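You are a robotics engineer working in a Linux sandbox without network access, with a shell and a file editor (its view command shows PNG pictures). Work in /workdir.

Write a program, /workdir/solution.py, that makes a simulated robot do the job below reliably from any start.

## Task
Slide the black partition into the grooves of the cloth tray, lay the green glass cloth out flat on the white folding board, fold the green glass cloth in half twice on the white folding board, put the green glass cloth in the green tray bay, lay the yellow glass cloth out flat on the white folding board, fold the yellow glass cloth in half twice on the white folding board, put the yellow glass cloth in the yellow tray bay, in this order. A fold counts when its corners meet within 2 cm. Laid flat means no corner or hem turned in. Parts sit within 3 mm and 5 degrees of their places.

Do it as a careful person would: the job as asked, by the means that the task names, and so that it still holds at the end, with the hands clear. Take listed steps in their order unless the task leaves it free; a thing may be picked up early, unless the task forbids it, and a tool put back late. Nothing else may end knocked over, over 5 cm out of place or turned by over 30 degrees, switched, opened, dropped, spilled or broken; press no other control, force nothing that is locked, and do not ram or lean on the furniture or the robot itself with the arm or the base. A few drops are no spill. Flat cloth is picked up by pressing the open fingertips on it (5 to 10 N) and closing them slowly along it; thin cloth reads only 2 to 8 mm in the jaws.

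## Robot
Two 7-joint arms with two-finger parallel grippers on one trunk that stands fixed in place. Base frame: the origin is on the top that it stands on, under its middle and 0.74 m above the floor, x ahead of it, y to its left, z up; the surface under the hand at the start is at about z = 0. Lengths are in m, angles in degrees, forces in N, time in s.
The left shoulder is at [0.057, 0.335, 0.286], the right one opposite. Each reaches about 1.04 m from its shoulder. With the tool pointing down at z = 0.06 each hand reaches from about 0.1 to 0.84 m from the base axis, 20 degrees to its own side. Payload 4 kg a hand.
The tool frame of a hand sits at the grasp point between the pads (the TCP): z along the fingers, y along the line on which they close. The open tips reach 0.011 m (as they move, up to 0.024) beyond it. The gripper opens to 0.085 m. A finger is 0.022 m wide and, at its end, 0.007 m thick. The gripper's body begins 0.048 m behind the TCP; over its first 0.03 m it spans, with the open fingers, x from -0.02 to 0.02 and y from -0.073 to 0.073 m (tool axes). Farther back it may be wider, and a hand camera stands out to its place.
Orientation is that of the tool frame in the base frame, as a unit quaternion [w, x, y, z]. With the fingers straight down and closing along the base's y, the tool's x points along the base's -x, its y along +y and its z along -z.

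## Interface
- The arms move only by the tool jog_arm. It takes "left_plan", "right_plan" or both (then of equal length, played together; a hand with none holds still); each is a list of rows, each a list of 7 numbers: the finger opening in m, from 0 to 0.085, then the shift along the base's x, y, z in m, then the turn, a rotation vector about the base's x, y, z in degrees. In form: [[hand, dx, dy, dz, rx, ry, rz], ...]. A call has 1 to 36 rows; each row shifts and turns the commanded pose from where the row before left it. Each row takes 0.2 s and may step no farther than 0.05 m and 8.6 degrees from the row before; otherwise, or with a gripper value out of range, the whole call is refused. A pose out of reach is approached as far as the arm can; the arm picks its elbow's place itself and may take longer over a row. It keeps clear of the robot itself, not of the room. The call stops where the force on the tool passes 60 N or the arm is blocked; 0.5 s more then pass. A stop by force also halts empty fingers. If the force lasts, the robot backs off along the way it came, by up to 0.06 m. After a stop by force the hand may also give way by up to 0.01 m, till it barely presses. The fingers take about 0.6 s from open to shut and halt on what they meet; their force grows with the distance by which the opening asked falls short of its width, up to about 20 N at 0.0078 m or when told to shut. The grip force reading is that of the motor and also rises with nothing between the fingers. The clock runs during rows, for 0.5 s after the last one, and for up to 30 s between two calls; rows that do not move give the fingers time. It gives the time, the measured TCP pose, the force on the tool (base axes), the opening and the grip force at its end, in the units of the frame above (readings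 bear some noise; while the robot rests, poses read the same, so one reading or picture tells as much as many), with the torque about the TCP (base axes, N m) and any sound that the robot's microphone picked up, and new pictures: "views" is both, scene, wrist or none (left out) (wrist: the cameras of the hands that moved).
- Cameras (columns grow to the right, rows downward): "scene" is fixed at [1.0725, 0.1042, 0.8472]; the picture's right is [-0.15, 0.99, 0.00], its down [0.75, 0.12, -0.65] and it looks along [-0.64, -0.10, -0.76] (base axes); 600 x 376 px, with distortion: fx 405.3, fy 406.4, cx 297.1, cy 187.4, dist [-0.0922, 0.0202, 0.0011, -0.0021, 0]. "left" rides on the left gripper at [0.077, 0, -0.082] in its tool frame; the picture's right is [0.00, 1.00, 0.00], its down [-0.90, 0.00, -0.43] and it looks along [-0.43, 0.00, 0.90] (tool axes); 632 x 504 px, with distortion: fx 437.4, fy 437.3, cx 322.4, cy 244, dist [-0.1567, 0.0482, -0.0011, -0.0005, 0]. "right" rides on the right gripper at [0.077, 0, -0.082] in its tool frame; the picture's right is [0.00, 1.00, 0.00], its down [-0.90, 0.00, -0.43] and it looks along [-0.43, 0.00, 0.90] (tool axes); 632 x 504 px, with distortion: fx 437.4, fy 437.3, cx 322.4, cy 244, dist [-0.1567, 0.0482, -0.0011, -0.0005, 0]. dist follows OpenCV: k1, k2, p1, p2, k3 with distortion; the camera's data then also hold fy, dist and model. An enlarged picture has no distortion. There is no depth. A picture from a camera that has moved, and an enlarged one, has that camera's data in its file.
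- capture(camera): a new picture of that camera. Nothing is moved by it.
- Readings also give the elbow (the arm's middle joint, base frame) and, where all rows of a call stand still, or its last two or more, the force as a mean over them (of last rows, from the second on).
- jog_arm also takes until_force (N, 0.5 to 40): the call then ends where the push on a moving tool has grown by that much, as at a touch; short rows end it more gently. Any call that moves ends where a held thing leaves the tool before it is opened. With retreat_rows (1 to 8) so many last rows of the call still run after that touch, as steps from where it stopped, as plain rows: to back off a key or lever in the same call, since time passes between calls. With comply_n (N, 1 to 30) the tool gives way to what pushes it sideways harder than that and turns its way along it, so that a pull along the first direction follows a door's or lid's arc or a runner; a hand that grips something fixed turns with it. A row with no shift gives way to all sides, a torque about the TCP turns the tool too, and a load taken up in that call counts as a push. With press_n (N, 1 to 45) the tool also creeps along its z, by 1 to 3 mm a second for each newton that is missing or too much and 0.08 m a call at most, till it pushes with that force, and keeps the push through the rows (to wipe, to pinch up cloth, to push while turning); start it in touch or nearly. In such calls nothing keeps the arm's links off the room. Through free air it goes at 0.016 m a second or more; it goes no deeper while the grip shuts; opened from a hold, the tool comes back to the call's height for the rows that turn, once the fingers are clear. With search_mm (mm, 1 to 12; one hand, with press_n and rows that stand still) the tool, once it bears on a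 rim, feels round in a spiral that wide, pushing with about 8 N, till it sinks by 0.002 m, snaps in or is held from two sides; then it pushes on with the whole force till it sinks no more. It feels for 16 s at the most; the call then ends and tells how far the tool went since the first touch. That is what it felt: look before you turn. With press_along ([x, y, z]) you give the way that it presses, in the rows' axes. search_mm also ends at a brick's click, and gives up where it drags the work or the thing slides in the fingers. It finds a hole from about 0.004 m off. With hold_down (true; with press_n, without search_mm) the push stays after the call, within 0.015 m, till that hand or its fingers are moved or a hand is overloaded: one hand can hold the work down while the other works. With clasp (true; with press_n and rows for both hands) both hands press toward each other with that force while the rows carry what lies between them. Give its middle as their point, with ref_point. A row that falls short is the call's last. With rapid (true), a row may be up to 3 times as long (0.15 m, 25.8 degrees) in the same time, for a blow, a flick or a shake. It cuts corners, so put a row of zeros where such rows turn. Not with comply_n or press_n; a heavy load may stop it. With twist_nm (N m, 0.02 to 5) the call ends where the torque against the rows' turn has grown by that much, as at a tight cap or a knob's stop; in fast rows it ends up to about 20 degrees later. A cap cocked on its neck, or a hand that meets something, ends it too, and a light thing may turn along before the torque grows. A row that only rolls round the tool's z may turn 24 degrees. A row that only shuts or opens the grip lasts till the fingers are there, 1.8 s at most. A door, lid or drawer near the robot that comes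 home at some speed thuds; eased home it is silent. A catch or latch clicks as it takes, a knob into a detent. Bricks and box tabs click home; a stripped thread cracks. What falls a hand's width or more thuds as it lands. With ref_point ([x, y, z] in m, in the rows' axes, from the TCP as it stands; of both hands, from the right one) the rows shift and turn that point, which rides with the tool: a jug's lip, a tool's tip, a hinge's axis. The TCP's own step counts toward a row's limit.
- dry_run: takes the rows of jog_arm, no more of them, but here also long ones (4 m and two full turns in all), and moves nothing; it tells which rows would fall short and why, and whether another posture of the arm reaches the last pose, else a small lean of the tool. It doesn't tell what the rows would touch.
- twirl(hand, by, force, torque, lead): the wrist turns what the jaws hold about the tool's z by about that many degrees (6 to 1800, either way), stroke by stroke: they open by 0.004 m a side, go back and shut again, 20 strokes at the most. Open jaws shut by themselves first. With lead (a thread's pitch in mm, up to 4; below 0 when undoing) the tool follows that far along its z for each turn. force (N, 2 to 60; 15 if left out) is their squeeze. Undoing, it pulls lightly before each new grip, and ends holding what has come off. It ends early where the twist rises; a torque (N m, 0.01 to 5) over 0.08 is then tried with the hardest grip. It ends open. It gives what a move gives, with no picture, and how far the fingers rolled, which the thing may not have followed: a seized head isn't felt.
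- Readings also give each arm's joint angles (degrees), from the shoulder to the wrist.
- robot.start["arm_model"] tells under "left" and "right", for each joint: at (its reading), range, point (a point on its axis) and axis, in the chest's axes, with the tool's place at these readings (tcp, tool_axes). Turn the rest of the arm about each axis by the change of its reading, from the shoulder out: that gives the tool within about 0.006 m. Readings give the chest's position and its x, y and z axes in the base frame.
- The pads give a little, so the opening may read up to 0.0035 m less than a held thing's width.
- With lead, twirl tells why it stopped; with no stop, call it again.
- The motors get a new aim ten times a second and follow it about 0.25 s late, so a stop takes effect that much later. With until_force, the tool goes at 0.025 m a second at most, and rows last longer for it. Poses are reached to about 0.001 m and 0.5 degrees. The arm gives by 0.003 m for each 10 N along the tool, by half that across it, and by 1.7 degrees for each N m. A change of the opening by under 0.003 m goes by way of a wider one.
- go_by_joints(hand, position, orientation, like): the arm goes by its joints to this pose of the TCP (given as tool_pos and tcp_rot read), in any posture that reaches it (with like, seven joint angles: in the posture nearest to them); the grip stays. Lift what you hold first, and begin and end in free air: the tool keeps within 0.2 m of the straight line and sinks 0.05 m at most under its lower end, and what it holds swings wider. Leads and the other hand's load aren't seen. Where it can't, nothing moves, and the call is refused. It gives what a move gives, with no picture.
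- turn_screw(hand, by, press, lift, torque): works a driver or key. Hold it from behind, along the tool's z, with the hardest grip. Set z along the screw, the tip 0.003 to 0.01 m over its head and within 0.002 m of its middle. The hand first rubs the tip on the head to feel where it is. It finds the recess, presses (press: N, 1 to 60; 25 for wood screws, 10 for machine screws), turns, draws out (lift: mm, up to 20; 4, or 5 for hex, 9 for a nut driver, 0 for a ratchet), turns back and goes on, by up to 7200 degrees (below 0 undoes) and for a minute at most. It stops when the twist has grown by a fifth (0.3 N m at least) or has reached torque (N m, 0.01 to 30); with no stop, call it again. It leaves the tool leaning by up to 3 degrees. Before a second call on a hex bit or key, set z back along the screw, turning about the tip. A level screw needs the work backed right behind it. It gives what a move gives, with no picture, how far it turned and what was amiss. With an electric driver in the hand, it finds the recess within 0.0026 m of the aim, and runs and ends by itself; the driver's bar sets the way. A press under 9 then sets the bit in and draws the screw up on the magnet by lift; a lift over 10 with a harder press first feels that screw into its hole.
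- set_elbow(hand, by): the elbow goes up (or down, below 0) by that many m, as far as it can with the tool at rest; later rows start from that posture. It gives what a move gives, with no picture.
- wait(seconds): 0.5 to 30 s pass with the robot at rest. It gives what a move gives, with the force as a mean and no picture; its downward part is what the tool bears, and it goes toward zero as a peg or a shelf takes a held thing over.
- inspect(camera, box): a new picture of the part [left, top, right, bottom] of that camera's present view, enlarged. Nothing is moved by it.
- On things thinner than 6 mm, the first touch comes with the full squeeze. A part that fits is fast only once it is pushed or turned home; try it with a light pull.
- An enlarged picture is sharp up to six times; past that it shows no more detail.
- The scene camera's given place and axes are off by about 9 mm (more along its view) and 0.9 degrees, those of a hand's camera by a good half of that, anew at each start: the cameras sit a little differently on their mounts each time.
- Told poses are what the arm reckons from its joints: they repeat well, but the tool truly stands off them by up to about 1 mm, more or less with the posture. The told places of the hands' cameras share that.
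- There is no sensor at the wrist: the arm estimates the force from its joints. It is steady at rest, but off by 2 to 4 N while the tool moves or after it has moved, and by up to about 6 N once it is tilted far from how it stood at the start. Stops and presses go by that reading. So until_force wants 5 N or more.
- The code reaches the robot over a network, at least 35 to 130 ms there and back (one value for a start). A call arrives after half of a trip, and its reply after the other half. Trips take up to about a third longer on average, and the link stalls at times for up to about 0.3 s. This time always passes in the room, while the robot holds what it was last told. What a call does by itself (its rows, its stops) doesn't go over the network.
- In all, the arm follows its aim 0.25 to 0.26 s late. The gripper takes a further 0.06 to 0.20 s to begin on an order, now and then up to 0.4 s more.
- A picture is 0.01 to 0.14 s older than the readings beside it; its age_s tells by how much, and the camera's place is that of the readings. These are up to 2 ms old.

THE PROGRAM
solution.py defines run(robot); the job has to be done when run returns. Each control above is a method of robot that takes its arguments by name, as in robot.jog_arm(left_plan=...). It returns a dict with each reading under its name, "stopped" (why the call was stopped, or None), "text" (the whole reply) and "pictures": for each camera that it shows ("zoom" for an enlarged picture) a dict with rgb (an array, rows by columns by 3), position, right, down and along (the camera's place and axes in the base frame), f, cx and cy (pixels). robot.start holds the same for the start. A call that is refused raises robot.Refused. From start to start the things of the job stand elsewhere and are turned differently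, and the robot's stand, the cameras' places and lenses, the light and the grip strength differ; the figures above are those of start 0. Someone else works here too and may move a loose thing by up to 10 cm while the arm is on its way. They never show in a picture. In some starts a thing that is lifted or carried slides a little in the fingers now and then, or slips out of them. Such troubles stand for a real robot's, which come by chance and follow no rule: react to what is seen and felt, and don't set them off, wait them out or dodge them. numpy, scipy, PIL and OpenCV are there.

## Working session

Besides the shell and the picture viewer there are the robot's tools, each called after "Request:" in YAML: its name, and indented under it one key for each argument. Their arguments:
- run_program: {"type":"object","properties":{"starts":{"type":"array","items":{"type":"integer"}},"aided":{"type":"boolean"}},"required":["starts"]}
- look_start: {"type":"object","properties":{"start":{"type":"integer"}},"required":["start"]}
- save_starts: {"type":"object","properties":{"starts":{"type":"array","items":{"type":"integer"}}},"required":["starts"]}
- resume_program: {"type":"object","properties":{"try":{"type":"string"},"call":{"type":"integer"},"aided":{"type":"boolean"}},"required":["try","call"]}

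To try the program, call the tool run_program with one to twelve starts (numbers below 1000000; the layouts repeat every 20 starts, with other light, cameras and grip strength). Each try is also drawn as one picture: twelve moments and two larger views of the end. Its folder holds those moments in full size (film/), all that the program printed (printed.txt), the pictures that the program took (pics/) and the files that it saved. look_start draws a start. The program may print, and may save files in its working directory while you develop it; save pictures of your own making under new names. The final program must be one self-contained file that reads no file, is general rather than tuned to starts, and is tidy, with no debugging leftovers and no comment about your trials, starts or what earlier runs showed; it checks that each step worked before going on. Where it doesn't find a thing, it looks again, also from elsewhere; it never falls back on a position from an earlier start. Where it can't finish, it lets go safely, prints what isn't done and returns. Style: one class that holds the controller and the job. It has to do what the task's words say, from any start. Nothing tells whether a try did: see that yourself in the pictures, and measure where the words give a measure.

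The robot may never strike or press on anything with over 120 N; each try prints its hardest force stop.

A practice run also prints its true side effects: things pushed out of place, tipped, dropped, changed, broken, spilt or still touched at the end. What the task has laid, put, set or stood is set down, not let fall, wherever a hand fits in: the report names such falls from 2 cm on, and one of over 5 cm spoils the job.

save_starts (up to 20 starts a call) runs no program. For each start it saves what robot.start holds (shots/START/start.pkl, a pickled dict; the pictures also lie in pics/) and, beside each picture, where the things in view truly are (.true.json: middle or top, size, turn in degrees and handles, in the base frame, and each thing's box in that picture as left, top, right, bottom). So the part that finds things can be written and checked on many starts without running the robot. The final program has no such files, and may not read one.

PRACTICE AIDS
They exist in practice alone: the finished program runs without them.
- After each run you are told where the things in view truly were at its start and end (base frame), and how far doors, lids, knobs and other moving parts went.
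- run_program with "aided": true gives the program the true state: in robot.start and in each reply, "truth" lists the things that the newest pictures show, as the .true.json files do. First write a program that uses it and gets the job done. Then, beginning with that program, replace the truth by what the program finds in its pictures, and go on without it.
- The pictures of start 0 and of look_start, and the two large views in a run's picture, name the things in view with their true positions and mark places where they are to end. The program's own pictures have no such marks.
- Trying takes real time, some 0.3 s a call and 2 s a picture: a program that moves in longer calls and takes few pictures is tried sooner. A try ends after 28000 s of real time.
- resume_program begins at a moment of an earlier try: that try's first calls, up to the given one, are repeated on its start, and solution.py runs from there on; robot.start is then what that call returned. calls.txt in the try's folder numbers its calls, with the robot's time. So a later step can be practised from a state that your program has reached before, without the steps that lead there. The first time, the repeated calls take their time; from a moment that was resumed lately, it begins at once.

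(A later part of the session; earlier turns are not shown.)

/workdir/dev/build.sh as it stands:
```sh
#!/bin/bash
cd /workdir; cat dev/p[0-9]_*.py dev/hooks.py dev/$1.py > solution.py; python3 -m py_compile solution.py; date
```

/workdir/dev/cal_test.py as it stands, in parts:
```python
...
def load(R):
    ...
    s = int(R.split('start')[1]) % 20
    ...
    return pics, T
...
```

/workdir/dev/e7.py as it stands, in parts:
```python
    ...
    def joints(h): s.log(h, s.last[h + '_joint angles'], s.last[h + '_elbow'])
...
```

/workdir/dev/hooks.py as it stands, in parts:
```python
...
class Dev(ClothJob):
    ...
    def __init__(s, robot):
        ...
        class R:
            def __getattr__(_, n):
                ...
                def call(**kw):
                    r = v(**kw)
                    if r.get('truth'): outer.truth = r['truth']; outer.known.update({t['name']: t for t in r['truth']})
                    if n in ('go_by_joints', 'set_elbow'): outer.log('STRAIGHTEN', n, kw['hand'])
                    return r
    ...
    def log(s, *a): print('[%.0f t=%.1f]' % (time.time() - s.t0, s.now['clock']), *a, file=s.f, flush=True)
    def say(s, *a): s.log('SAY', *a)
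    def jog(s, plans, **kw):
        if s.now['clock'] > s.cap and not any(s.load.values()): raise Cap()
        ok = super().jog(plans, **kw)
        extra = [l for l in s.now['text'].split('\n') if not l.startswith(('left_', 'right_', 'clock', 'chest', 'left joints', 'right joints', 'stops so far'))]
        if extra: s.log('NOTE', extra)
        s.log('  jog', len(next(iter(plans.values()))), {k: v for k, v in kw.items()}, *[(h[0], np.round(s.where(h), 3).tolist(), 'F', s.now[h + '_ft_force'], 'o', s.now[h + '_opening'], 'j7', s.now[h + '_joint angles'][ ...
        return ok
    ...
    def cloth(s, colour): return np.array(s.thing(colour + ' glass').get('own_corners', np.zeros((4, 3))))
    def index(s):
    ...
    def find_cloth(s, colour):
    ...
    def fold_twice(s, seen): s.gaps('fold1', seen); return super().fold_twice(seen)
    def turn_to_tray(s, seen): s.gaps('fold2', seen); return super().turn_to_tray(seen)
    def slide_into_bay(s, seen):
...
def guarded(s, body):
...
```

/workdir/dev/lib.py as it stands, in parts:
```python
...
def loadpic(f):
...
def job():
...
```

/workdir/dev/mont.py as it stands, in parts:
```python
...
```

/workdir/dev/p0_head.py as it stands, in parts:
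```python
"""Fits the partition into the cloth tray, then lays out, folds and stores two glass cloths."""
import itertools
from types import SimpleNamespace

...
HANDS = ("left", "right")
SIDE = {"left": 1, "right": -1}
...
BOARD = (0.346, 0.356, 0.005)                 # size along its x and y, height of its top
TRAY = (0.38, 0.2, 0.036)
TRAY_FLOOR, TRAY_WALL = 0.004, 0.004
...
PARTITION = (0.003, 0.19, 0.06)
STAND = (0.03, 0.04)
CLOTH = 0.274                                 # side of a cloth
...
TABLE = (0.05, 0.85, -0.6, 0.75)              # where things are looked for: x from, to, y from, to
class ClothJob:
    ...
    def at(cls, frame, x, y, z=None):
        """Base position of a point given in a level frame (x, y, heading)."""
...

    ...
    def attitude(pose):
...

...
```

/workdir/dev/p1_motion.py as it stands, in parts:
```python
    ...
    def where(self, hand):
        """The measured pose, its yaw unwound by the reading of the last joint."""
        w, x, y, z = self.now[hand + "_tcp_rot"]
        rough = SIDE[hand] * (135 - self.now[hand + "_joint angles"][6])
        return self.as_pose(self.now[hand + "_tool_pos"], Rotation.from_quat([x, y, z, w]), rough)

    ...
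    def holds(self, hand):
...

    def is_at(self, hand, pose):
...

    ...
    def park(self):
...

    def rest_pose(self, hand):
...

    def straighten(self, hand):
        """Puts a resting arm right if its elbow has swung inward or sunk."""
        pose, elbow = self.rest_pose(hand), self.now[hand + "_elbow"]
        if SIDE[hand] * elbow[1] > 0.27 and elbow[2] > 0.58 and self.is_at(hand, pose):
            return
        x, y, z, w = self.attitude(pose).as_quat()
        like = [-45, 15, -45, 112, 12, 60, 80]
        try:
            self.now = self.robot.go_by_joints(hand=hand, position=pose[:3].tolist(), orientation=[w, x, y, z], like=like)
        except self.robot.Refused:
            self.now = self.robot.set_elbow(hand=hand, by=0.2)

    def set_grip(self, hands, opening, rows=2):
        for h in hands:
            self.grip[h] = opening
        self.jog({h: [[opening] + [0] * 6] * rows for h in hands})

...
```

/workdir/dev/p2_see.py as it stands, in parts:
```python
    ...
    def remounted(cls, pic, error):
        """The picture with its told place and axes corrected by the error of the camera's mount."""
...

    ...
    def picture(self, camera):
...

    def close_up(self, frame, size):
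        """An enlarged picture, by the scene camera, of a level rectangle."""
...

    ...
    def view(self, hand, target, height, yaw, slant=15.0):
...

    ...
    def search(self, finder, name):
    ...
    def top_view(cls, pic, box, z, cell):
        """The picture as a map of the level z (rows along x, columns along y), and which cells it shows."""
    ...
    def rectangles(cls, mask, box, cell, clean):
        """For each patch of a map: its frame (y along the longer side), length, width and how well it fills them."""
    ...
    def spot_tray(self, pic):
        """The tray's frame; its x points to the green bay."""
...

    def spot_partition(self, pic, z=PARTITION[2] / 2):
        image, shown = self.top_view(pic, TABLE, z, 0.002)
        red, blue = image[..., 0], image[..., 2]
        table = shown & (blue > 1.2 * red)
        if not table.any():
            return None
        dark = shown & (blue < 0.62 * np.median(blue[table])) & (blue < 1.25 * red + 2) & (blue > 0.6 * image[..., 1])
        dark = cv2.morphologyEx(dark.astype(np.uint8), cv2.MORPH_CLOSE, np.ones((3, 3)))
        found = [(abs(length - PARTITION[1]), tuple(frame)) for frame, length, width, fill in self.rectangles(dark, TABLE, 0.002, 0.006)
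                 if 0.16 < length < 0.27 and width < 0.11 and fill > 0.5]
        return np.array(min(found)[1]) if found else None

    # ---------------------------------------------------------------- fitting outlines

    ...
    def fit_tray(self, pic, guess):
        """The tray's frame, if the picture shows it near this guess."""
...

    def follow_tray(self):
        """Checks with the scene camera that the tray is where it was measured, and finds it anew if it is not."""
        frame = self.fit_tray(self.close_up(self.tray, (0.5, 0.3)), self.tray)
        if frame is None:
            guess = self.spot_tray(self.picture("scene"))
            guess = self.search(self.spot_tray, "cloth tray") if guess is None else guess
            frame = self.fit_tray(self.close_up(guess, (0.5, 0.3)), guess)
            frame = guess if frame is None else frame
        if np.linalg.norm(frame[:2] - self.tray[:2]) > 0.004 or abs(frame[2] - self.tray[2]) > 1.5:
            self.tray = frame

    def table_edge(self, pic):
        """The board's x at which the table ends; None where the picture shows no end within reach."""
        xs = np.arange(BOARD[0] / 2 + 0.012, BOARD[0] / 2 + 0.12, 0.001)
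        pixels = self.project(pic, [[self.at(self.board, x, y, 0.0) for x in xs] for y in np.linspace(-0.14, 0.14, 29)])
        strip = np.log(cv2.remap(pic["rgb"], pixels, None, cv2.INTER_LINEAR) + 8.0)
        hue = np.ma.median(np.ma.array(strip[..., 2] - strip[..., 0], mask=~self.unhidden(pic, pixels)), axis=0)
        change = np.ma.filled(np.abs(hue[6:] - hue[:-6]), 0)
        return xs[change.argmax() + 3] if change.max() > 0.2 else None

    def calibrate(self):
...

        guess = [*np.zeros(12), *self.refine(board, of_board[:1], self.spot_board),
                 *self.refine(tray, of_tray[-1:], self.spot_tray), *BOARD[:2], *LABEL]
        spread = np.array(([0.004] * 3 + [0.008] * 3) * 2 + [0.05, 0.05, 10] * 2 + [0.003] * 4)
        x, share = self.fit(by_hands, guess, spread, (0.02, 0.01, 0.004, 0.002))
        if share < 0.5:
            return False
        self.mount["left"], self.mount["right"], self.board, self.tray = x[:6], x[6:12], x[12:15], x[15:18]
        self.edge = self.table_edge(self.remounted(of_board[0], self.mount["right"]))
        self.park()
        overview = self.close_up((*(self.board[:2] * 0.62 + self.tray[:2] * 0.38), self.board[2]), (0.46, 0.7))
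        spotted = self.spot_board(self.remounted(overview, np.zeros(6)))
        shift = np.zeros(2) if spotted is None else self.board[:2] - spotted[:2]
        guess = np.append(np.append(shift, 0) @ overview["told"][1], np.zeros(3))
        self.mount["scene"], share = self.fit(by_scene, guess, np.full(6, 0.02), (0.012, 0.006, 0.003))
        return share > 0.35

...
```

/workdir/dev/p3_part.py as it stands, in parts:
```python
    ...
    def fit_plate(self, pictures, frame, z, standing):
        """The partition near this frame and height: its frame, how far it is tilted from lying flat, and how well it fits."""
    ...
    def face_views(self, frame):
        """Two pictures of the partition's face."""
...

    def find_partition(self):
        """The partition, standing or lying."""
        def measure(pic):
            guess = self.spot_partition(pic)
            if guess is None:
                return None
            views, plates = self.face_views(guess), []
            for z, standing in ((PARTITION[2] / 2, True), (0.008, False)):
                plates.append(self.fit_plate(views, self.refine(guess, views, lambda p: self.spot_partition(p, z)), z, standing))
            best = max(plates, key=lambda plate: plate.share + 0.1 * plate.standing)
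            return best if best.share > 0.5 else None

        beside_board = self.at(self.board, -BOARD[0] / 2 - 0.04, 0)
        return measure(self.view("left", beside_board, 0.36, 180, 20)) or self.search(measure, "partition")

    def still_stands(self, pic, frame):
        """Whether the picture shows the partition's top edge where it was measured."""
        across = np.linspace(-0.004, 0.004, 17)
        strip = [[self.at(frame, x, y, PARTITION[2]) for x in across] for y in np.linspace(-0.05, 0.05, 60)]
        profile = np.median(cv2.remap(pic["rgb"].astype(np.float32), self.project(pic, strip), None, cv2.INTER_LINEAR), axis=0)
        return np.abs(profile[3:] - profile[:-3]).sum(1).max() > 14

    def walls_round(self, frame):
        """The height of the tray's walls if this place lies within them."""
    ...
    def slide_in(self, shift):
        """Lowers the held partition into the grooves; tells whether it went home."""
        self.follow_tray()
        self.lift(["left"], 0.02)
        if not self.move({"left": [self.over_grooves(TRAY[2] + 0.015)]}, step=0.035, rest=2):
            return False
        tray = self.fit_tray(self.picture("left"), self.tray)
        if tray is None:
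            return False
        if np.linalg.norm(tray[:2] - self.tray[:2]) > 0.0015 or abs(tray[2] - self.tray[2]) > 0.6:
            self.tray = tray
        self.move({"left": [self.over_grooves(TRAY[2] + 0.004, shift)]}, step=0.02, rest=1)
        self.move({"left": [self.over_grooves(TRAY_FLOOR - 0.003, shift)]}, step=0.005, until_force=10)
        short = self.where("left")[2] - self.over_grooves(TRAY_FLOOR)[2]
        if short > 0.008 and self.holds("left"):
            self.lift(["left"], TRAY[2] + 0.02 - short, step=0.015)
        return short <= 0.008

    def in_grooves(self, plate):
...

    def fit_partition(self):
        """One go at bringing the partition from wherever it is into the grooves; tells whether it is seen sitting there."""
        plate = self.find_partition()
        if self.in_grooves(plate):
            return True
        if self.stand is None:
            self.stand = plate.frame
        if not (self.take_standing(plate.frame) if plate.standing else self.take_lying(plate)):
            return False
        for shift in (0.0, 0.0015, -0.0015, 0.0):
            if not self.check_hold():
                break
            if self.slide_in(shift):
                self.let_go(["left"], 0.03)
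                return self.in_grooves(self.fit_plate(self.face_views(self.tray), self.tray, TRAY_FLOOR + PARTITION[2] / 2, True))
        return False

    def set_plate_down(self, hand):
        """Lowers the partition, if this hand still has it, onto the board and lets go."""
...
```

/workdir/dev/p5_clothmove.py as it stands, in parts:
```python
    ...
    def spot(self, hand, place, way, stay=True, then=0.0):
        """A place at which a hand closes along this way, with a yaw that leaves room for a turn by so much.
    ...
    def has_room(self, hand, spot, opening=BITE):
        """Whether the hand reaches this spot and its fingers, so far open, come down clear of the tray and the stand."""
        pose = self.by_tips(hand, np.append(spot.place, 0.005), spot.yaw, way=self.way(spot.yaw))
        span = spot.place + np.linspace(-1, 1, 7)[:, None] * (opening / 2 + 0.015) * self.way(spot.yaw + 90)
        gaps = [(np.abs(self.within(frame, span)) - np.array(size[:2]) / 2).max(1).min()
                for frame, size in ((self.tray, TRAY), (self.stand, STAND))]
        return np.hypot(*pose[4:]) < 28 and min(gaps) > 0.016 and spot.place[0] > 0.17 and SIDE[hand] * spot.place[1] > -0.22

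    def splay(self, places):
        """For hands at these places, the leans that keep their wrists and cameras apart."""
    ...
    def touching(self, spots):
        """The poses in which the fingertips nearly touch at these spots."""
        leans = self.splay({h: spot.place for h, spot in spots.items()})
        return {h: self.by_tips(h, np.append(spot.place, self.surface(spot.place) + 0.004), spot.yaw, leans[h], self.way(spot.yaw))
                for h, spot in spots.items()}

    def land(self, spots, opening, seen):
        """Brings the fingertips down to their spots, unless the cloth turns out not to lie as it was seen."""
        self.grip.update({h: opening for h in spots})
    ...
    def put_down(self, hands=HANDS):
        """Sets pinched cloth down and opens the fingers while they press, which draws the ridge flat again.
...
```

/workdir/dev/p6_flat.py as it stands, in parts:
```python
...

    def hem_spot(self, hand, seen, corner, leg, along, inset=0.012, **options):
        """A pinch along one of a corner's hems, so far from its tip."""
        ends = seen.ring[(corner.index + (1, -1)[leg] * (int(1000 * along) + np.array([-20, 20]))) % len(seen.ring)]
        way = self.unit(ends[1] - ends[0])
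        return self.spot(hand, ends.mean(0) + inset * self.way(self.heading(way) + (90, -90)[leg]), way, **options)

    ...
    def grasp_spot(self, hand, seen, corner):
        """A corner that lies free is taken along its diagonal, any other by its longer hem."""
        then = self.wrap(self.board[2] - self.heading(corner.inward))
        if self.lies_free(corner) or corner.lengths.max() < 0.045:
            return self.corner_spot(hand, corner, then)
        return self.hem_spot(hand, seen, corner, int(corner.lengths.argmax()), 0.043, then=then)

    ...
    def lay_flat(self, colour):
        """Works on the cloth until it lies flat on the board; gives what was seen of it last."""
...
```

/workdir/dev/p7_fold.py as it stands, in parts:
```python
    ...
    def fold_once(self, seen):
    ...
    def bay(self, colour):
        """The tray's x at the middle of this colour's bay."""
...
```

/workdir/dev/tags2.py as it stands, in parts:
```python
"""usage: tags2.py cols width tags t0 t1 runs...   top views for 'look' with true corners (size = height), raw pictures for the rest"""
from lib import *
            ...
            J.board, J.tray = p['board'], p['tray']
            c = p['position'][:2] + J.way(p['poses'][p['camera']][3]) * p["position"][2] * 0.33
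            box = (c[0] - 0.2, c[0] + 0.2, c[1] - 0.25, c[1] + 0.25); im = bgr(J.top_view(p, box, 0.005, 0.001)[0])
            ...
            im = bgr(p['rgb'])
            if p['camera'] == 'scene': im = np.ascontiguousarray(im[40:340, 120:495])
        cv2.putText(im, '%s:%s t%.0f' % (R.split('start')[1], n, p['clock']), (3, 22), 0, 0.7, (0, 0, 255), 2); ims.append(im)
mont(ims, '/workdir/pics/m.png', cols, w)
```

```bash
cd /workdir/dev; python3 - <<'E'
import re
s = open('p2_see.py').read()
a = s.index('    def spot_partition('); b = s.index('    # ---------------------------------------------------------------- fitting outlines')
s = s[:a] + '''    def dark_patches(self, pic, z):
        """Frames of the dark grey patches of the partition's size that the left hand reaches, the likeliest first."""
        image, shown = self.top_view(pic, TABLE, z, 0.002)
        red, green, blue = np.moveaxis(image + 1, -1, 0)
        table = shown & (blue > 1.2 * red)
        if not table.any():
            return []
        grey = shown & (blue / red < 0.89 * np.median((blue / red)[table])) & (blue > 0.6 * green)
        found = []
        for darkness in (0.55, 0.85):
            dark = cv2.morphologyEx(np.uint8(grey & (blue < darkness * np.median(blue[table]))), cv2.MORPH_CLOSE, np.ones((3, 3)))
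            for frame, length, width, fill in self.rectangles(dark, TABLE, 0.002, 0.006):
                known = any(np.linalg.norm(frame[:2] - other[:2]) < 0.015 for _, other in found)
                if 0.16 < length < 0.27 and width < 0.11 and fill > 0.5 and frame[0] > 0.15 and frame[1] > -0.15 and not known:
                    found.append((abs(length - PARTITION[1]) + 0.3 * abs(width - PARTITION[2]) - 0.05 * fill, frame))
        return [frame for _, frame in sorted(found, key=lambda patch: patch[0])]

''' + s[b:]
open('p2_see.py', 'w').write(s)
E
cat > t.py <<'E'
from lib import *
J = job()
for R in sorted(glob.glob('/workdir/runs/034_start*')):
    for f in sorted(glob.glob(R + '/p0*.pkl'))[15:36]:
        p = loadpic(f)
        t = next((t for t in p['truth'] or [] if t['name'].startswith('partition')), None)
        if t and t['centre'][2] < 0.036:
            c = J.dark_patches(p, 0.02)
            print(R[-7:], f[-8:], p['camera'], np.round(t['centre'], 2), [(int(1000 * np.linalg.norm(x[:2] - t['centre'][:2])), int(x[2])) for x in c])
E
python3 t.py | awk '{print}' | cut -c1-130; grep -h -A0 "fit " ../runs/034_start{2,3,4,5}/log.txt | awk '{print $NF}' | tr '\n' ' '
```

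```text
_start0 p016.pkl scene [0.32 0.13 0.03] [(20, 1)]
_start0 p017.pkl left [0.32 0.13 0.03] [(4, 0)]
_start0 p018.pkl left [0.32 0.13 0.03] [(8, 0), (202, -90)]
_start0 p019.pkl left [0.32 0.13 0.03] [(6, 0)]
_start0 p020.pkl left [0.32 0.13 0.03] []
_start0 p021.pkl left [0.5  0.1  0.01] []
_start0 p022.pkl scene [0.5  0.1  0.01] [(10, 0)]
_start0 p023.pkl left [0.5  0.1  0.01] [(2, 0)]
_start0 p024.pkl left [0.5  0.1  0.01] [(8, 0)]
_start0 p025.pkl left [0.5  0.1  0.01] [(6, 0)]
_start0 p026.pkl left [0.5  0.1  0.01] []
_start0 p027.pkl scene [0.5  0.1  0.01] []
_start0 p028.pkl left [0.5  0.1  0.01] []
_start0 p029.pkl left [0.5  0.1  0.01] []
_start0 p030.pkl left [0.5  0.1  0.01] []
_start0 p031.pkl left [0.5  0.1  0.01] []
_start0 p032.pkl left [0.5  0.1  0.01] []
_start0 p033.pkl right [0.5  0.1  0.01] []
_start0 p034.pkl left [0.5  0.1  0.01] []
_start0 p035.pkl left [0.5  0.1  0.01] []
_start0 p036.pkl right [0.5  0.1  0.01] []
_start1 p016.pkl scene [0.32 0.13 0.03] [(20, 0)]
_start1 p017.pkl left [0.32 0.13 0.03] [(5, 0), (202, -90)]
_start1 p018.pkl left [0.32 0.13 0.03] [(7, 0)]
_start1 p019.pkl left [0.32 0.13 0.03] [(6, 0)]
_start1 p020.pkl left [0.32 0.13 0.03] []
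_start1 p021.pkl left [0.6  0.11 0.01] [(283, 84)]
_start1 p022.pkl scene [0.6  0.11 0.01] [(7, 15), (573, 0)]
_start1 p023.pkl left [0.6  0.11 0.01] [(8, 15), (173, 0), (211, -90)]
_start1 p024.pkl left [0.6  0.11 0.01] [(6, 15)]
_start1 p025.pkl left [0.59 0.04 0.01] [(380, 86)]
_start1 p026.pkl left [0.59 0.04 0.01] []
_start1 p027.pkl left [0.59 0.04 0.01] []
_start1 p028.pkl scene [0.59 0.04 0.01] [(648, 0)]
_start1 p029.pkl left [0.59 0.04 0.01] []
_start1 p030.pkl left [0.59 0.04 0.01] []
_start1 p031.pkl left [0.59 0.04 0.01] [(26, 30)]
_start1 p032.pkl left [0.59 0.04 0.01] [(8, 31)]
_start1 p033.pkl left [0.59 0.04 0.01] [(31, 39)]
start10 p016.pkl scene [0.27 0.13 0.03] [(15, 0)]
start10 p017.pkl left [0.27 0.13 0.03] [(6, 0), (202, -90)]
start10 p018.pkl left [0.27 0.13 0.03] [(9, 0)]
start10 p019.pkl left [0.27 0.13 0.03] [(7, 0)]
start10 p020.pkl left [0.27 0.13 0.03] []
start10 p021.pkl left [0.39 0.13 0.01] [(1, 2), (186, -90)]
start10 p022.pkl left [0.39 0.13 0.01] [(6, 2), (196, -90)]
start10 p023.pkl left [0.39 0.13 0.01] [(5, 2)]
start10 p027.pkl left [0.47 0.41 0.03] []
start10 p028.pkl left [0.47 0.41 0.03] []
start10 p029.pkl scene [0.47 0.41 0.03] []
start10 p030.pkl scene [0.47 0.41 0.03] []
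start10 p031.pkl scene [0.47 0.41 0.03] []
start10 p032.pkl scene [0.47 0.41 0.03] [(13, -1)]
start10 p033.pkl scene [0.47 0.41 0.03] [(13, -1)]
start10 p034.pkl scene [0.47 0.41 0.03] [(13, -1)]
start11 p016.pkl scene [0.32 0.18 0.03] [(322, -90), (10, 0)]
start11 p017.pkl left [0.32 0.18 0.03] [(6, 0), (202, -90)]
start11 p018.pkl scene [0.32 0.18 0.03] [(19, 0)]
start11 p019.pkl left [0.32 0.18 0.03] []
start11 p020.pkl left [0.32 0.18 0.03] []
start11 p021.pkl left [0.32 0.18 0.03] [(10, 0)]
start11 p022.pkl left [0.32 0.18 0.03] [(8, 0)]
start11 p023.pkl left [0.32 0.18 0.03] [(9, 0)]
start11 p024.pkl left [0.32 0.18 0.03] []
start11 p028.pkl left [0.52 0.47 0.03] [(5, -4)]
start11 p029.pkl left [0.52 0.47 0.03] []
start11 p030.pkl scene [0.52 0.47 0.03] [(21, 0), (276, 0)]
start11 p031.pkl scene [0.52 0.47 0.03] [(21, 0), (276, 0)]
start11 p032.pkl scene [0.52 0.47 0.03] [(20, 0)]
start11 p033.pkl scene [0.52 0.47 0.03] [(20, 0)]
start11 p034.pkl scene [0.52 0.47 0.03] [(20, 0)]
start11 p035.pkl scene [0.52 0.47 0.03] [(19, 0)]
start11 p036.pkl scene [0.52 0.47 0.03] [(20, -4)]
start14 p016.pkl scene [0.32 0.18 0.03] [(13, 0)]
start14 p017.pkl left [0.32 0.18 0.03] [(4, 0), (208, -90)]
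start14 p018.pkl left [0.32 0.18 0.03] [(7, 0), (204, -90)]
start14 p019.pkl left [0.32 0.18 0.03] [(7, 0)]
start14 p020.pkl left [0.32 0.18 0.03] []
start14 p024.pkl left [0.52 0.46 0.03] [(5, -4)]
start14 p025.pkl left [0.52 0.46 0.03] [(176, 0)]
start14 p026.pkl scene [0.52 0.46 0.03] []
start14 p027.pkl scene [0.52 0.46 0.03] []
start14 p028.pkl scene [0.52 0.46 0.03] []
start14 p029.pkl scene [0.52 0.46 0.03] [(135, -89)]
start14 p030.pkl scene [0.52 0.46 0.03] []
start14 p031.pkl scene [0.52 0.46 0.03] []
_start2 p016.pkl scene [0.32 0.13 0.03] [(11, -1)]
_start2 p017.pkl left [0.32 0.13 0.03] [(6, 0)]
_start2 p018.pkl left [0.32 0.13 0.03] [(8, 0)]
_start2 p019.pkl left [0.32 0.13 0.03] [(8, 0)]
_start2 p020.pkl left [0.32 0.13 0.03] []
_start2 p021.pkl left [0.45 0.11 0.01] [(1, 29), (204, -90)]
_start2 p022.pkl left [0.45 0.11 0.01] [(6, 29), (200, -90)]
_start2 p023.pkl left [0.45 0.11 0.01] [(4, 29)]
_start2 p027.pkl left [0.52 0.42 0.03] []
_start2 p028.pkl left [0.52 0.42 0.03] []
_start2 p029.pkl scene [0.52 0.42 0.03] [(310, 0)]
_start2 p030.pkl scene [0.52 0.42 0.03] [(310, 0)]
_start2 p031.pkl scene [0.52 0.42 0.03] []
_start2 p032.pkl scene [0.52 0.42 0.03] [(8, -3)]
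_start2 p033.pkl scene [0.52 0.42 0.03] [(16, -8)]
_start2 p034.pkl scene [0.52 0.42 0.03] [(17, -7)]
_start3 p016.pkl scene [0.32 0.13 0.03] [(32, 0)]
_start3 p017.pkl left [0.32 0.13 0.03] [(5, 0), (205, 88)]
_start3 p018.pkl left [0.32 0.13 0.03] [(7, 0)]
_start3 p019.pkl left [0.32 0.13 0.03] [(8, 0)]
_start3 p020.pkl left [0.32 0.13 0.03] []
_start3 p024.pkl left [0.52 0.42 0.03] [(3, -2)]
_start3 p025.pkl left [0.52 0.42 0.03] []
_start3 p026.pkl scene [0.52 0.42 0.03] []
_start3 p027.pkl scene [0.52 0.42 0.03] []
_start3 p028.pkl scene [0.52 0.42 0.03] [(155, -90)]
_start3 p029.pkl scene [0.52 0.42 0.03] []
_start3 p030.pkl scene [0.52 0.42 0.03] [(108, 69)]
_start3 p031.pkl scene [0.52 0.42 0.03] [(142, -90)]
_start3 p032.pkl scene [0.52 0.42 0.03] []
_start4 p016.pkl scene [0.32 0.13 0.03] [(22, 0)]
_start4 p017.pkl left [0.32 0.13 0.03] [(6, 0)]
_start4 p018.pkl left [0.32 0.13 0.03] [(8, 0)]
_start4 p019.pkl left [0.32 0.13 0.03] [(8, 0)]
_start4 p020.pkl left [0.32 0.13 0.03] []
_start4 p024.pkl left [0.52 0.42 0.03] [(3, 0)]
_start4 p025.pkl left [0.52 0.42 0.03] []
_start4 p026.pkl scene [0.52 0.42 0.03] []
_start4 p027.pkl scene [0.52 0.42 0.03] []
_start4 p028.pkl scene [0.52 0.42 0.03] []
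_start4 p029.pkl scene [0.52 0.42 0.03] [(21, -10)]
_start4 p030.pkl scene [0.52 0.42 0.03] [(21, -10)]
_start4 p031.pkl scene [0.52 0.42 0.03] [(21, -10)]
_start5 p016.pkl scene [0.22 0.18 0.03] [(32, 0)]
_start5 p017.pkl left [0.22 0.18 0.03] [(5, 0), (203, -90)]
_start5 p018.pkl left [0.22 0.18 0.03] [(8, 0)]
_start5 p019.pkl left [0.22 0.18 0.03] [(7, 0)]
_start5 p020.pkl left [0.22 0.18 0.03] []
_start5 p021.pkl left [0.49 0.17 0.01] []
_start5 p022.pkl scene [0.49 0.17 0.01] [(8, 78)]
_start5 p023.pkl left [0.49 0.17 0.01] [(6, 77)]
_start5 p024.pkl left [0.49 0.17 0.01] [(5, 78)]
_start5 p028.pkl left [0.42 0.46 0.03] [(15, -6)]
_start5 p029.pkl left [0.42 0.46 0.03] []
_start5 p030.pkl scene [0.42 0.46 0.03] []
_start5 p031.pkl scene [0.42 0.46 0.03] []
_start5 p032.pkl scene [0.42 0.46 0.03] []
_start5 p033.pkl scene [0.42 0.46 0.03] []
_start5 p034.pkl scene [0.42 0.46 0.03] []
_start5 p035.pkl scene [0.42 0.46 0.03] [(130, -90)]
_start5 p036.pkl scene [0.42 0.46 0.03] []
0.92 -- 0.8 -- 0.85 0.25 -- 0.17 1.0 -- 0.78 -- 0.92 -- 1.0 -- 0.65 -- 0.81 -- 0.99 -- 0.71 -- 0.83 0.25 -- 0.76 -- 0.81 -- 0.98 -- 0.72 -- 0.72 -- 0.96 -- 0.73 -- 0.85 0.22 -- 0.79 -- 0.87 -- 1.0 -- 0.75 -- 0.76 -- 0.93 -- 0.6 -- 0.84 0.26 -- 0.2 1.0 -- 0.85 -- 0.47 -- 1.0 -- 0.82 -- 0.4 
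```

```bash
cd /workdir/dev; python3 - <<'E'
def sub(f, old, new, count=1):
    s = open(f).read(); assert s.count(old) >= 1, (f, old); open(f, 'w').write(s.replace(old, new) if count == 0 else s.replace(old, new, count))
def block(f, start, end, new):
    s = open(f).read(); a = s.index(start); b = s.index(end, a + 1) if end else len(s); open(f, 'w').write(s[:a] + new + s[b:])
sub('p1_motion.py', '''its yaw unwound by the reading of the last joint."""
        w, x, y, z = self.now[hand + "_tcp_rot"]
        rough = SIDE[hand] * (135 - self.now[hand + "_joint angles"][6])
''', '''its yaw unwound by the readings of the wrist's two rolling joints."""
        (w, x, y, z), joints = self.now[hand + "_tcp_rot"], self.now[hand + "_joint angles"]
        rough = SIDE[hand] * (160 - joints[4] - joints[6])
''')
block('p1_motion.py', '    def straighten(', '    def set_grip(', '''    def straighten(self, hand):
        """Puts a resting arm right if its elbow has sunk or swung inward, or if its joints have wound up."""
        pose, elbow = self.rest_pose(hand), self.now[hand + "_elbow"]
        if SIDE[hand] * elbow[1] < 0.27 or elbow[2] < 0.65:
            self.now = self.robot.set_elbow(hand=hand, by=0.2)
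        if self.is_at(hand, pose) and np.all(np.abs(self.now[hand + "_joint angles"] - REST_JOINTS) < (75, 60, 75, 60, 75, 55, 90)):
            return
        x, y, z, w = self.attitude(pose).as_quat()
        with contextlib.suppress(self.robot.Refused):
            self.now = self.robot.go_by_joints(hand=hand, position=pose[:3].tolist(), orientation=[w, x, y, z], like=REST_JOINTS.tolist())

''')
sub('p0_head.py', 'import itertools\n', 'import contextlib\nimport itertools\n')
sub('p0_head.py', 'GIVE = ', 'REST_JOINTS = np.array([-45, 15, -45, 112, 12, 60, 80])\nGIVE = ')
block('p2_see.py', '    def follow_tray(', '    def table_edge(', '''    def follow_tray(self):
        """Checks with the scene camera that the tray is where it was measured, and finds it anew if it is not."""
        frame = self.fit_tray(self.close_up(self.tray, (0.5, 0.3)), self.tray)
        if frame is None:
            guess = self.spot_tray(self.picture("scene"))
            if guess is None and any(self.load.values()):
                return
            guess = self.search(self.spot_tray, "cloth tray") if guess is None else guess
            frame = self.fit_tray(self.close_up(guess, (0.5, 0.3)), guess)
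            frame = guess if frame is None else frame
        if np.linalg.norm(frame[:2] - self.tray[:2]) > 0.004 or abs(frame[2] - self.tray[2]) > 1.5:
            self.tray = frame

''')
sub('p2_see.py', '''        self.edge = self.table_edge(self.remounted(of_board[0], self.mount["right"]))
''', '''        ends = [x for x in (self.table_edge(self.remounted(p, self.mount[p["camera"]])) for p in of_board) if x is not None]
        self.edge = np.median(ends) if len(ends) > 1 else None
''')
block('p3_part.py', '    def find_partition(', '    def still_stands(', '''    def measure_plate(self, guess):
        """The partition, standing or lying, if closer views show it near this frame."""
        views, plates = self.face_views(guess), []
        for z, standing in ((PARTITION[2] / 2 + min(self.walls_round(guess), TRAY_FLOOR), True), (0.008, False)):
            near = [frame for pic in views for frame in self.dark_patches(pic, z) if np.linalg.norm(frame[:2] - guess[:2]) < 0.06]
            plates.append(self.fit_plate(views, (near + [guess])[0], z, standing))
        best = max(plates, key=lambda plate: plate.share + 0.1 * plate.standing)
        return best if best.share > (0.6 if best.standing else 0.85) or self.in_grooves(best) else None

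    def find_partition(self):
        """Looks for the partition at the board's near edge, then all over the table."""
        def finder(pic):
            return next(filter(None, map(self.measure_plate, self.dark_patches(pic, PARTITION[2] / 3)[:2])), None)

        return finder(self.view("left", self.at(self.board, -BOARD[0] / 2, 0), 0.38, 180, 17)) or self.search(finder, "partition")

''')
sub('p3_part.py', '''        if tray is None:
            return False
''', '''        if tray is None or not self.holds("left"):
            return False
''')
sub('p3_part.py', '''    def fit_partition(self):''', '''    def sits_in_grooves(self):
        return self.in_grooves(self.fit_plate(self.face_views(self.tray), self.tray, TRAY_FLOOR + PARTITION[2] / 2, True))

    def fit_partition(self):''')
sub('p3_part.py', '''        plate = self.find_partition()
        if self.in_grooves(plate):
            return True
        if self.stand is None:
            self.stand = plate.frame
''', '''        plate = self.find_partition()
        if self.in_grooves(plate):
            return True
        if plate.standing and not self.walls_round(plate.frame):
            self.stand = plate.frame
''')
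sub('p3_part.py', '''                return self.in_grooves(self.fit_plate(self.face_views(self.tray), self.tray, TRAY_FLOOR + PARTITION[2] / 2, True))
        return False
''', '''                if self.sits_in_grooves():
                    return True
                self.park()
                self.follow_tray()
                return self.sits_in_grooves()
        return False
''')
sub('p5_clothmove.py', '''                for frame, size in ((self.tray, TRAY), (self.stand, STAND))]''', '''                for frame, size in ((self.tray, TRAY), (self.stand, STAND)) if frame is not None]''')
sub('p5_clothmove.py', '''        leans = self.splay({h: spot.place for h, spot in spots.items()})
''', '''        leans = self.splay({h: spot.place for h, spot in spots.items()})
        if len(spots) == 2 and spots["left"].place[1] - spots["right"].place[1] < 0.1:
            near = min(spots, key=lambda h: spots[h].place[0])
            way = self.way(spots[near].yaw)
            leans[near] = max(np.linalg.norm(leans[near]), 12) * way * np.sign(way @ (spots[near].place - self.shoulder[near][:2]))
''')
E
cat > t.py <<'E'
from lib import *
J = job()
for R in sorted(glob.glob('/workdir/runs/034_start*')):
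    last = loadpic(R + '/p017.pkl'); J.board = last['board']
    out = []
    for f in sorted(glob.glob(R + '/p0*.pkl'))[:15]:
        p = loadpic(f)
        if p['camera'] != 'scene': x = J.table_edge(p); out.append(None if x is None else int(x * 1000))
    print(R[-7:], out)
E
python3 t.py
```

```text
_start0 [215, 213, 211, None, None, 214, 205, 206, None, None, None, None, None]
_start1 [218, 216, 214, None, None, 208, 207, 206, None, None, None, None, None]
start10 [217, 210, 210, None, None, 209, 206, 205, None, None, None, None, None]
start11 [201, 216, 214, None, None, 211, 211, 211, None, None, None, None, None]
start14 [212, 210, 209, None, None, 208, 219, 217, None, None, None, None, None]
_start2 [219, 215, 218, None, None, 209, 214, 212, None, None, None, None, None]
_start3 [211, 214, 215, None, None, 211, 216, 216, None, None, None, None, None]
_start4 [218, 215, 215, None, None, 208, 205, 204, None, None, None, None, None]
_start5 [215, 211, 213, None, None, 213, 208, 209, None, None, None, None, None]
```

```bash
cd /workdir/dev; cat > p8_job.py <<'E'
    # ---------------------------------------------------------------- the job

    sweep, overdraw, fold_tilt, spine_grip, hem_inset = 0.02, 0.003, 30, 0.0031, 0.012

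    def free_hands(self):
        """Sets down whatever the hands hold."""
        for h in HANDS:
            if self.load[h] and not self.load[h].cloth:
                self.set_plate_down(h)
        self.put_down()

    def persist(self, step, tries, failure):
        """Repeats a step until it tells that it worked."""
        for _ in range(tries):
            worked = step()
            self.free_hands()
            if worked:
                return
        raise RuntimeError(failure)

    def extent(self, seen):
        """The sides, shorter first, of the smallest rectangle round the cloth."""
        return np.sort(cv2.minAreaRect(seen.ring.astype(np.float32))[1])

    def has_shape(self, seen, shares):
        """Whether the outline fills a rectangle with these shares of the cloth's side, as it does when the layers' corners meet."""
        sides = self.extent(seen)
        return np.all(np.abs(sides - CLOTH * np.array(shares)) < 0.04) and seen.cover * CLOTH ** 2 > 0.75 * sides.prod()

    def fold_up(self, colour):
        """One go at laying the cloth out and folding it twice; tells whether it is seen to lie so."""
        if not self.fold_once(self.lay_flat(colour)):
            return False
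        seen = self.find_cloth(colour)
        for _ in range(3):
            if not self.has_shape(seen, (0.5, 1)):
                break
            self.fold_twice(seen)
            seen = self.find_cloth(colour)
        self.folded = seen
        return self.has_shape(seen, (0.5, 0.5))

    def store(self, colour):
        """Puts the folded cloth into its bay."""
        self.persist(lambda: self.turn_to_tray(self.find_cloth(colour)), 3, "the folded %s cloth could not be turned" % colour)
        self.park()
        self.follow_tray()
        self.persist(lambda: self.slide_into_bay(self.find_cloth(colour)), 4, "the folded %s cloth could not be picked up" % colour)

    def do_cloth(self, colour):
        self.colour = colour
        self.persist(lambda: self.fold_up(colour), 4, "the %s cloth could not be folded" % colour)
        self.store(colour)
E
sed -i 's/def hem_spot(self, hand, seen, corner, leg, along, inset=0.012, \*\*options)/def hem_spot(self, hand, seen, corner, leg, along, inset=0.012, **options)/; s/return self.hem_spot(hand, seen, corner, int(corner.lengths.argmax()), 0.043, then=then)/return self.hem_spot(hand, seen, corner, int(corner.lengths.argmax()), 0.043, self.hem_inset, then=then)/' p6_flat.py
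python3 - <<'E'
s = open('hooks.py').read()
s = s.replace("'j7', s.now[h + '_joint angles'][6], 'el'", "'j', np.int32(s.now[h + '_joint angles']).tolist(), 'el'")
s = s.replace("outer.log('STRAIGHTEN', n, kw['hand'])", "outer.log('STRAIGHTEN', n[:3], kw['hand'][0]); outer.log('joints', np.int32(outer.now[kw['hand'] + '_joint angles']), '->', np.int32(r[kw['hand'] + '_joint angles']), r['clock'])")
open('hooks.py', 'w').write(s)
s = open('tags2.py').read()
s = s.replace("c = p['position'][:2] + J.way(p['poses'][p['camera']][3]) * p[\"position\"][2] * 0.33", "c = p['board'][:2] if p['camera'] == 'scene' else p['position'][:2] + J.way(p['poses'][p['camera']][3]) * p['position'][2] * 0.33")
s = s.replace("            if p['camera'] == 'scene': im = np.ascontiguousarray(im[40:340, 120:495])\n", "")
open('tags2.py', 'w').write(s)
E
cat > e26.py <<'E'
def body(s):
    i = s.index()
    colour = ('green', 'yellow')[i % 2]
    s.fold_tilt = (30, 15)[i // 2 % 2]
    s.hem_inset = (0.012, 0.007)[i // 4 % 2] if colour == 'yellow' else 0.012
    s.say('variant', i, colour, s.fold_tilt, s.hem_inset)
    s.persist(s.calibrate, 2, 'calib')
    s.persist(s.fit_partition, 4, 'partition')
    s.do_cloth(colour)
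def run(robot):
    s = Dev(robot); s.cap = 400; guarded(s, body)
E
./build.sh e26
```

```text
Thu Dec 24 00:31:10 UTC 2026
```

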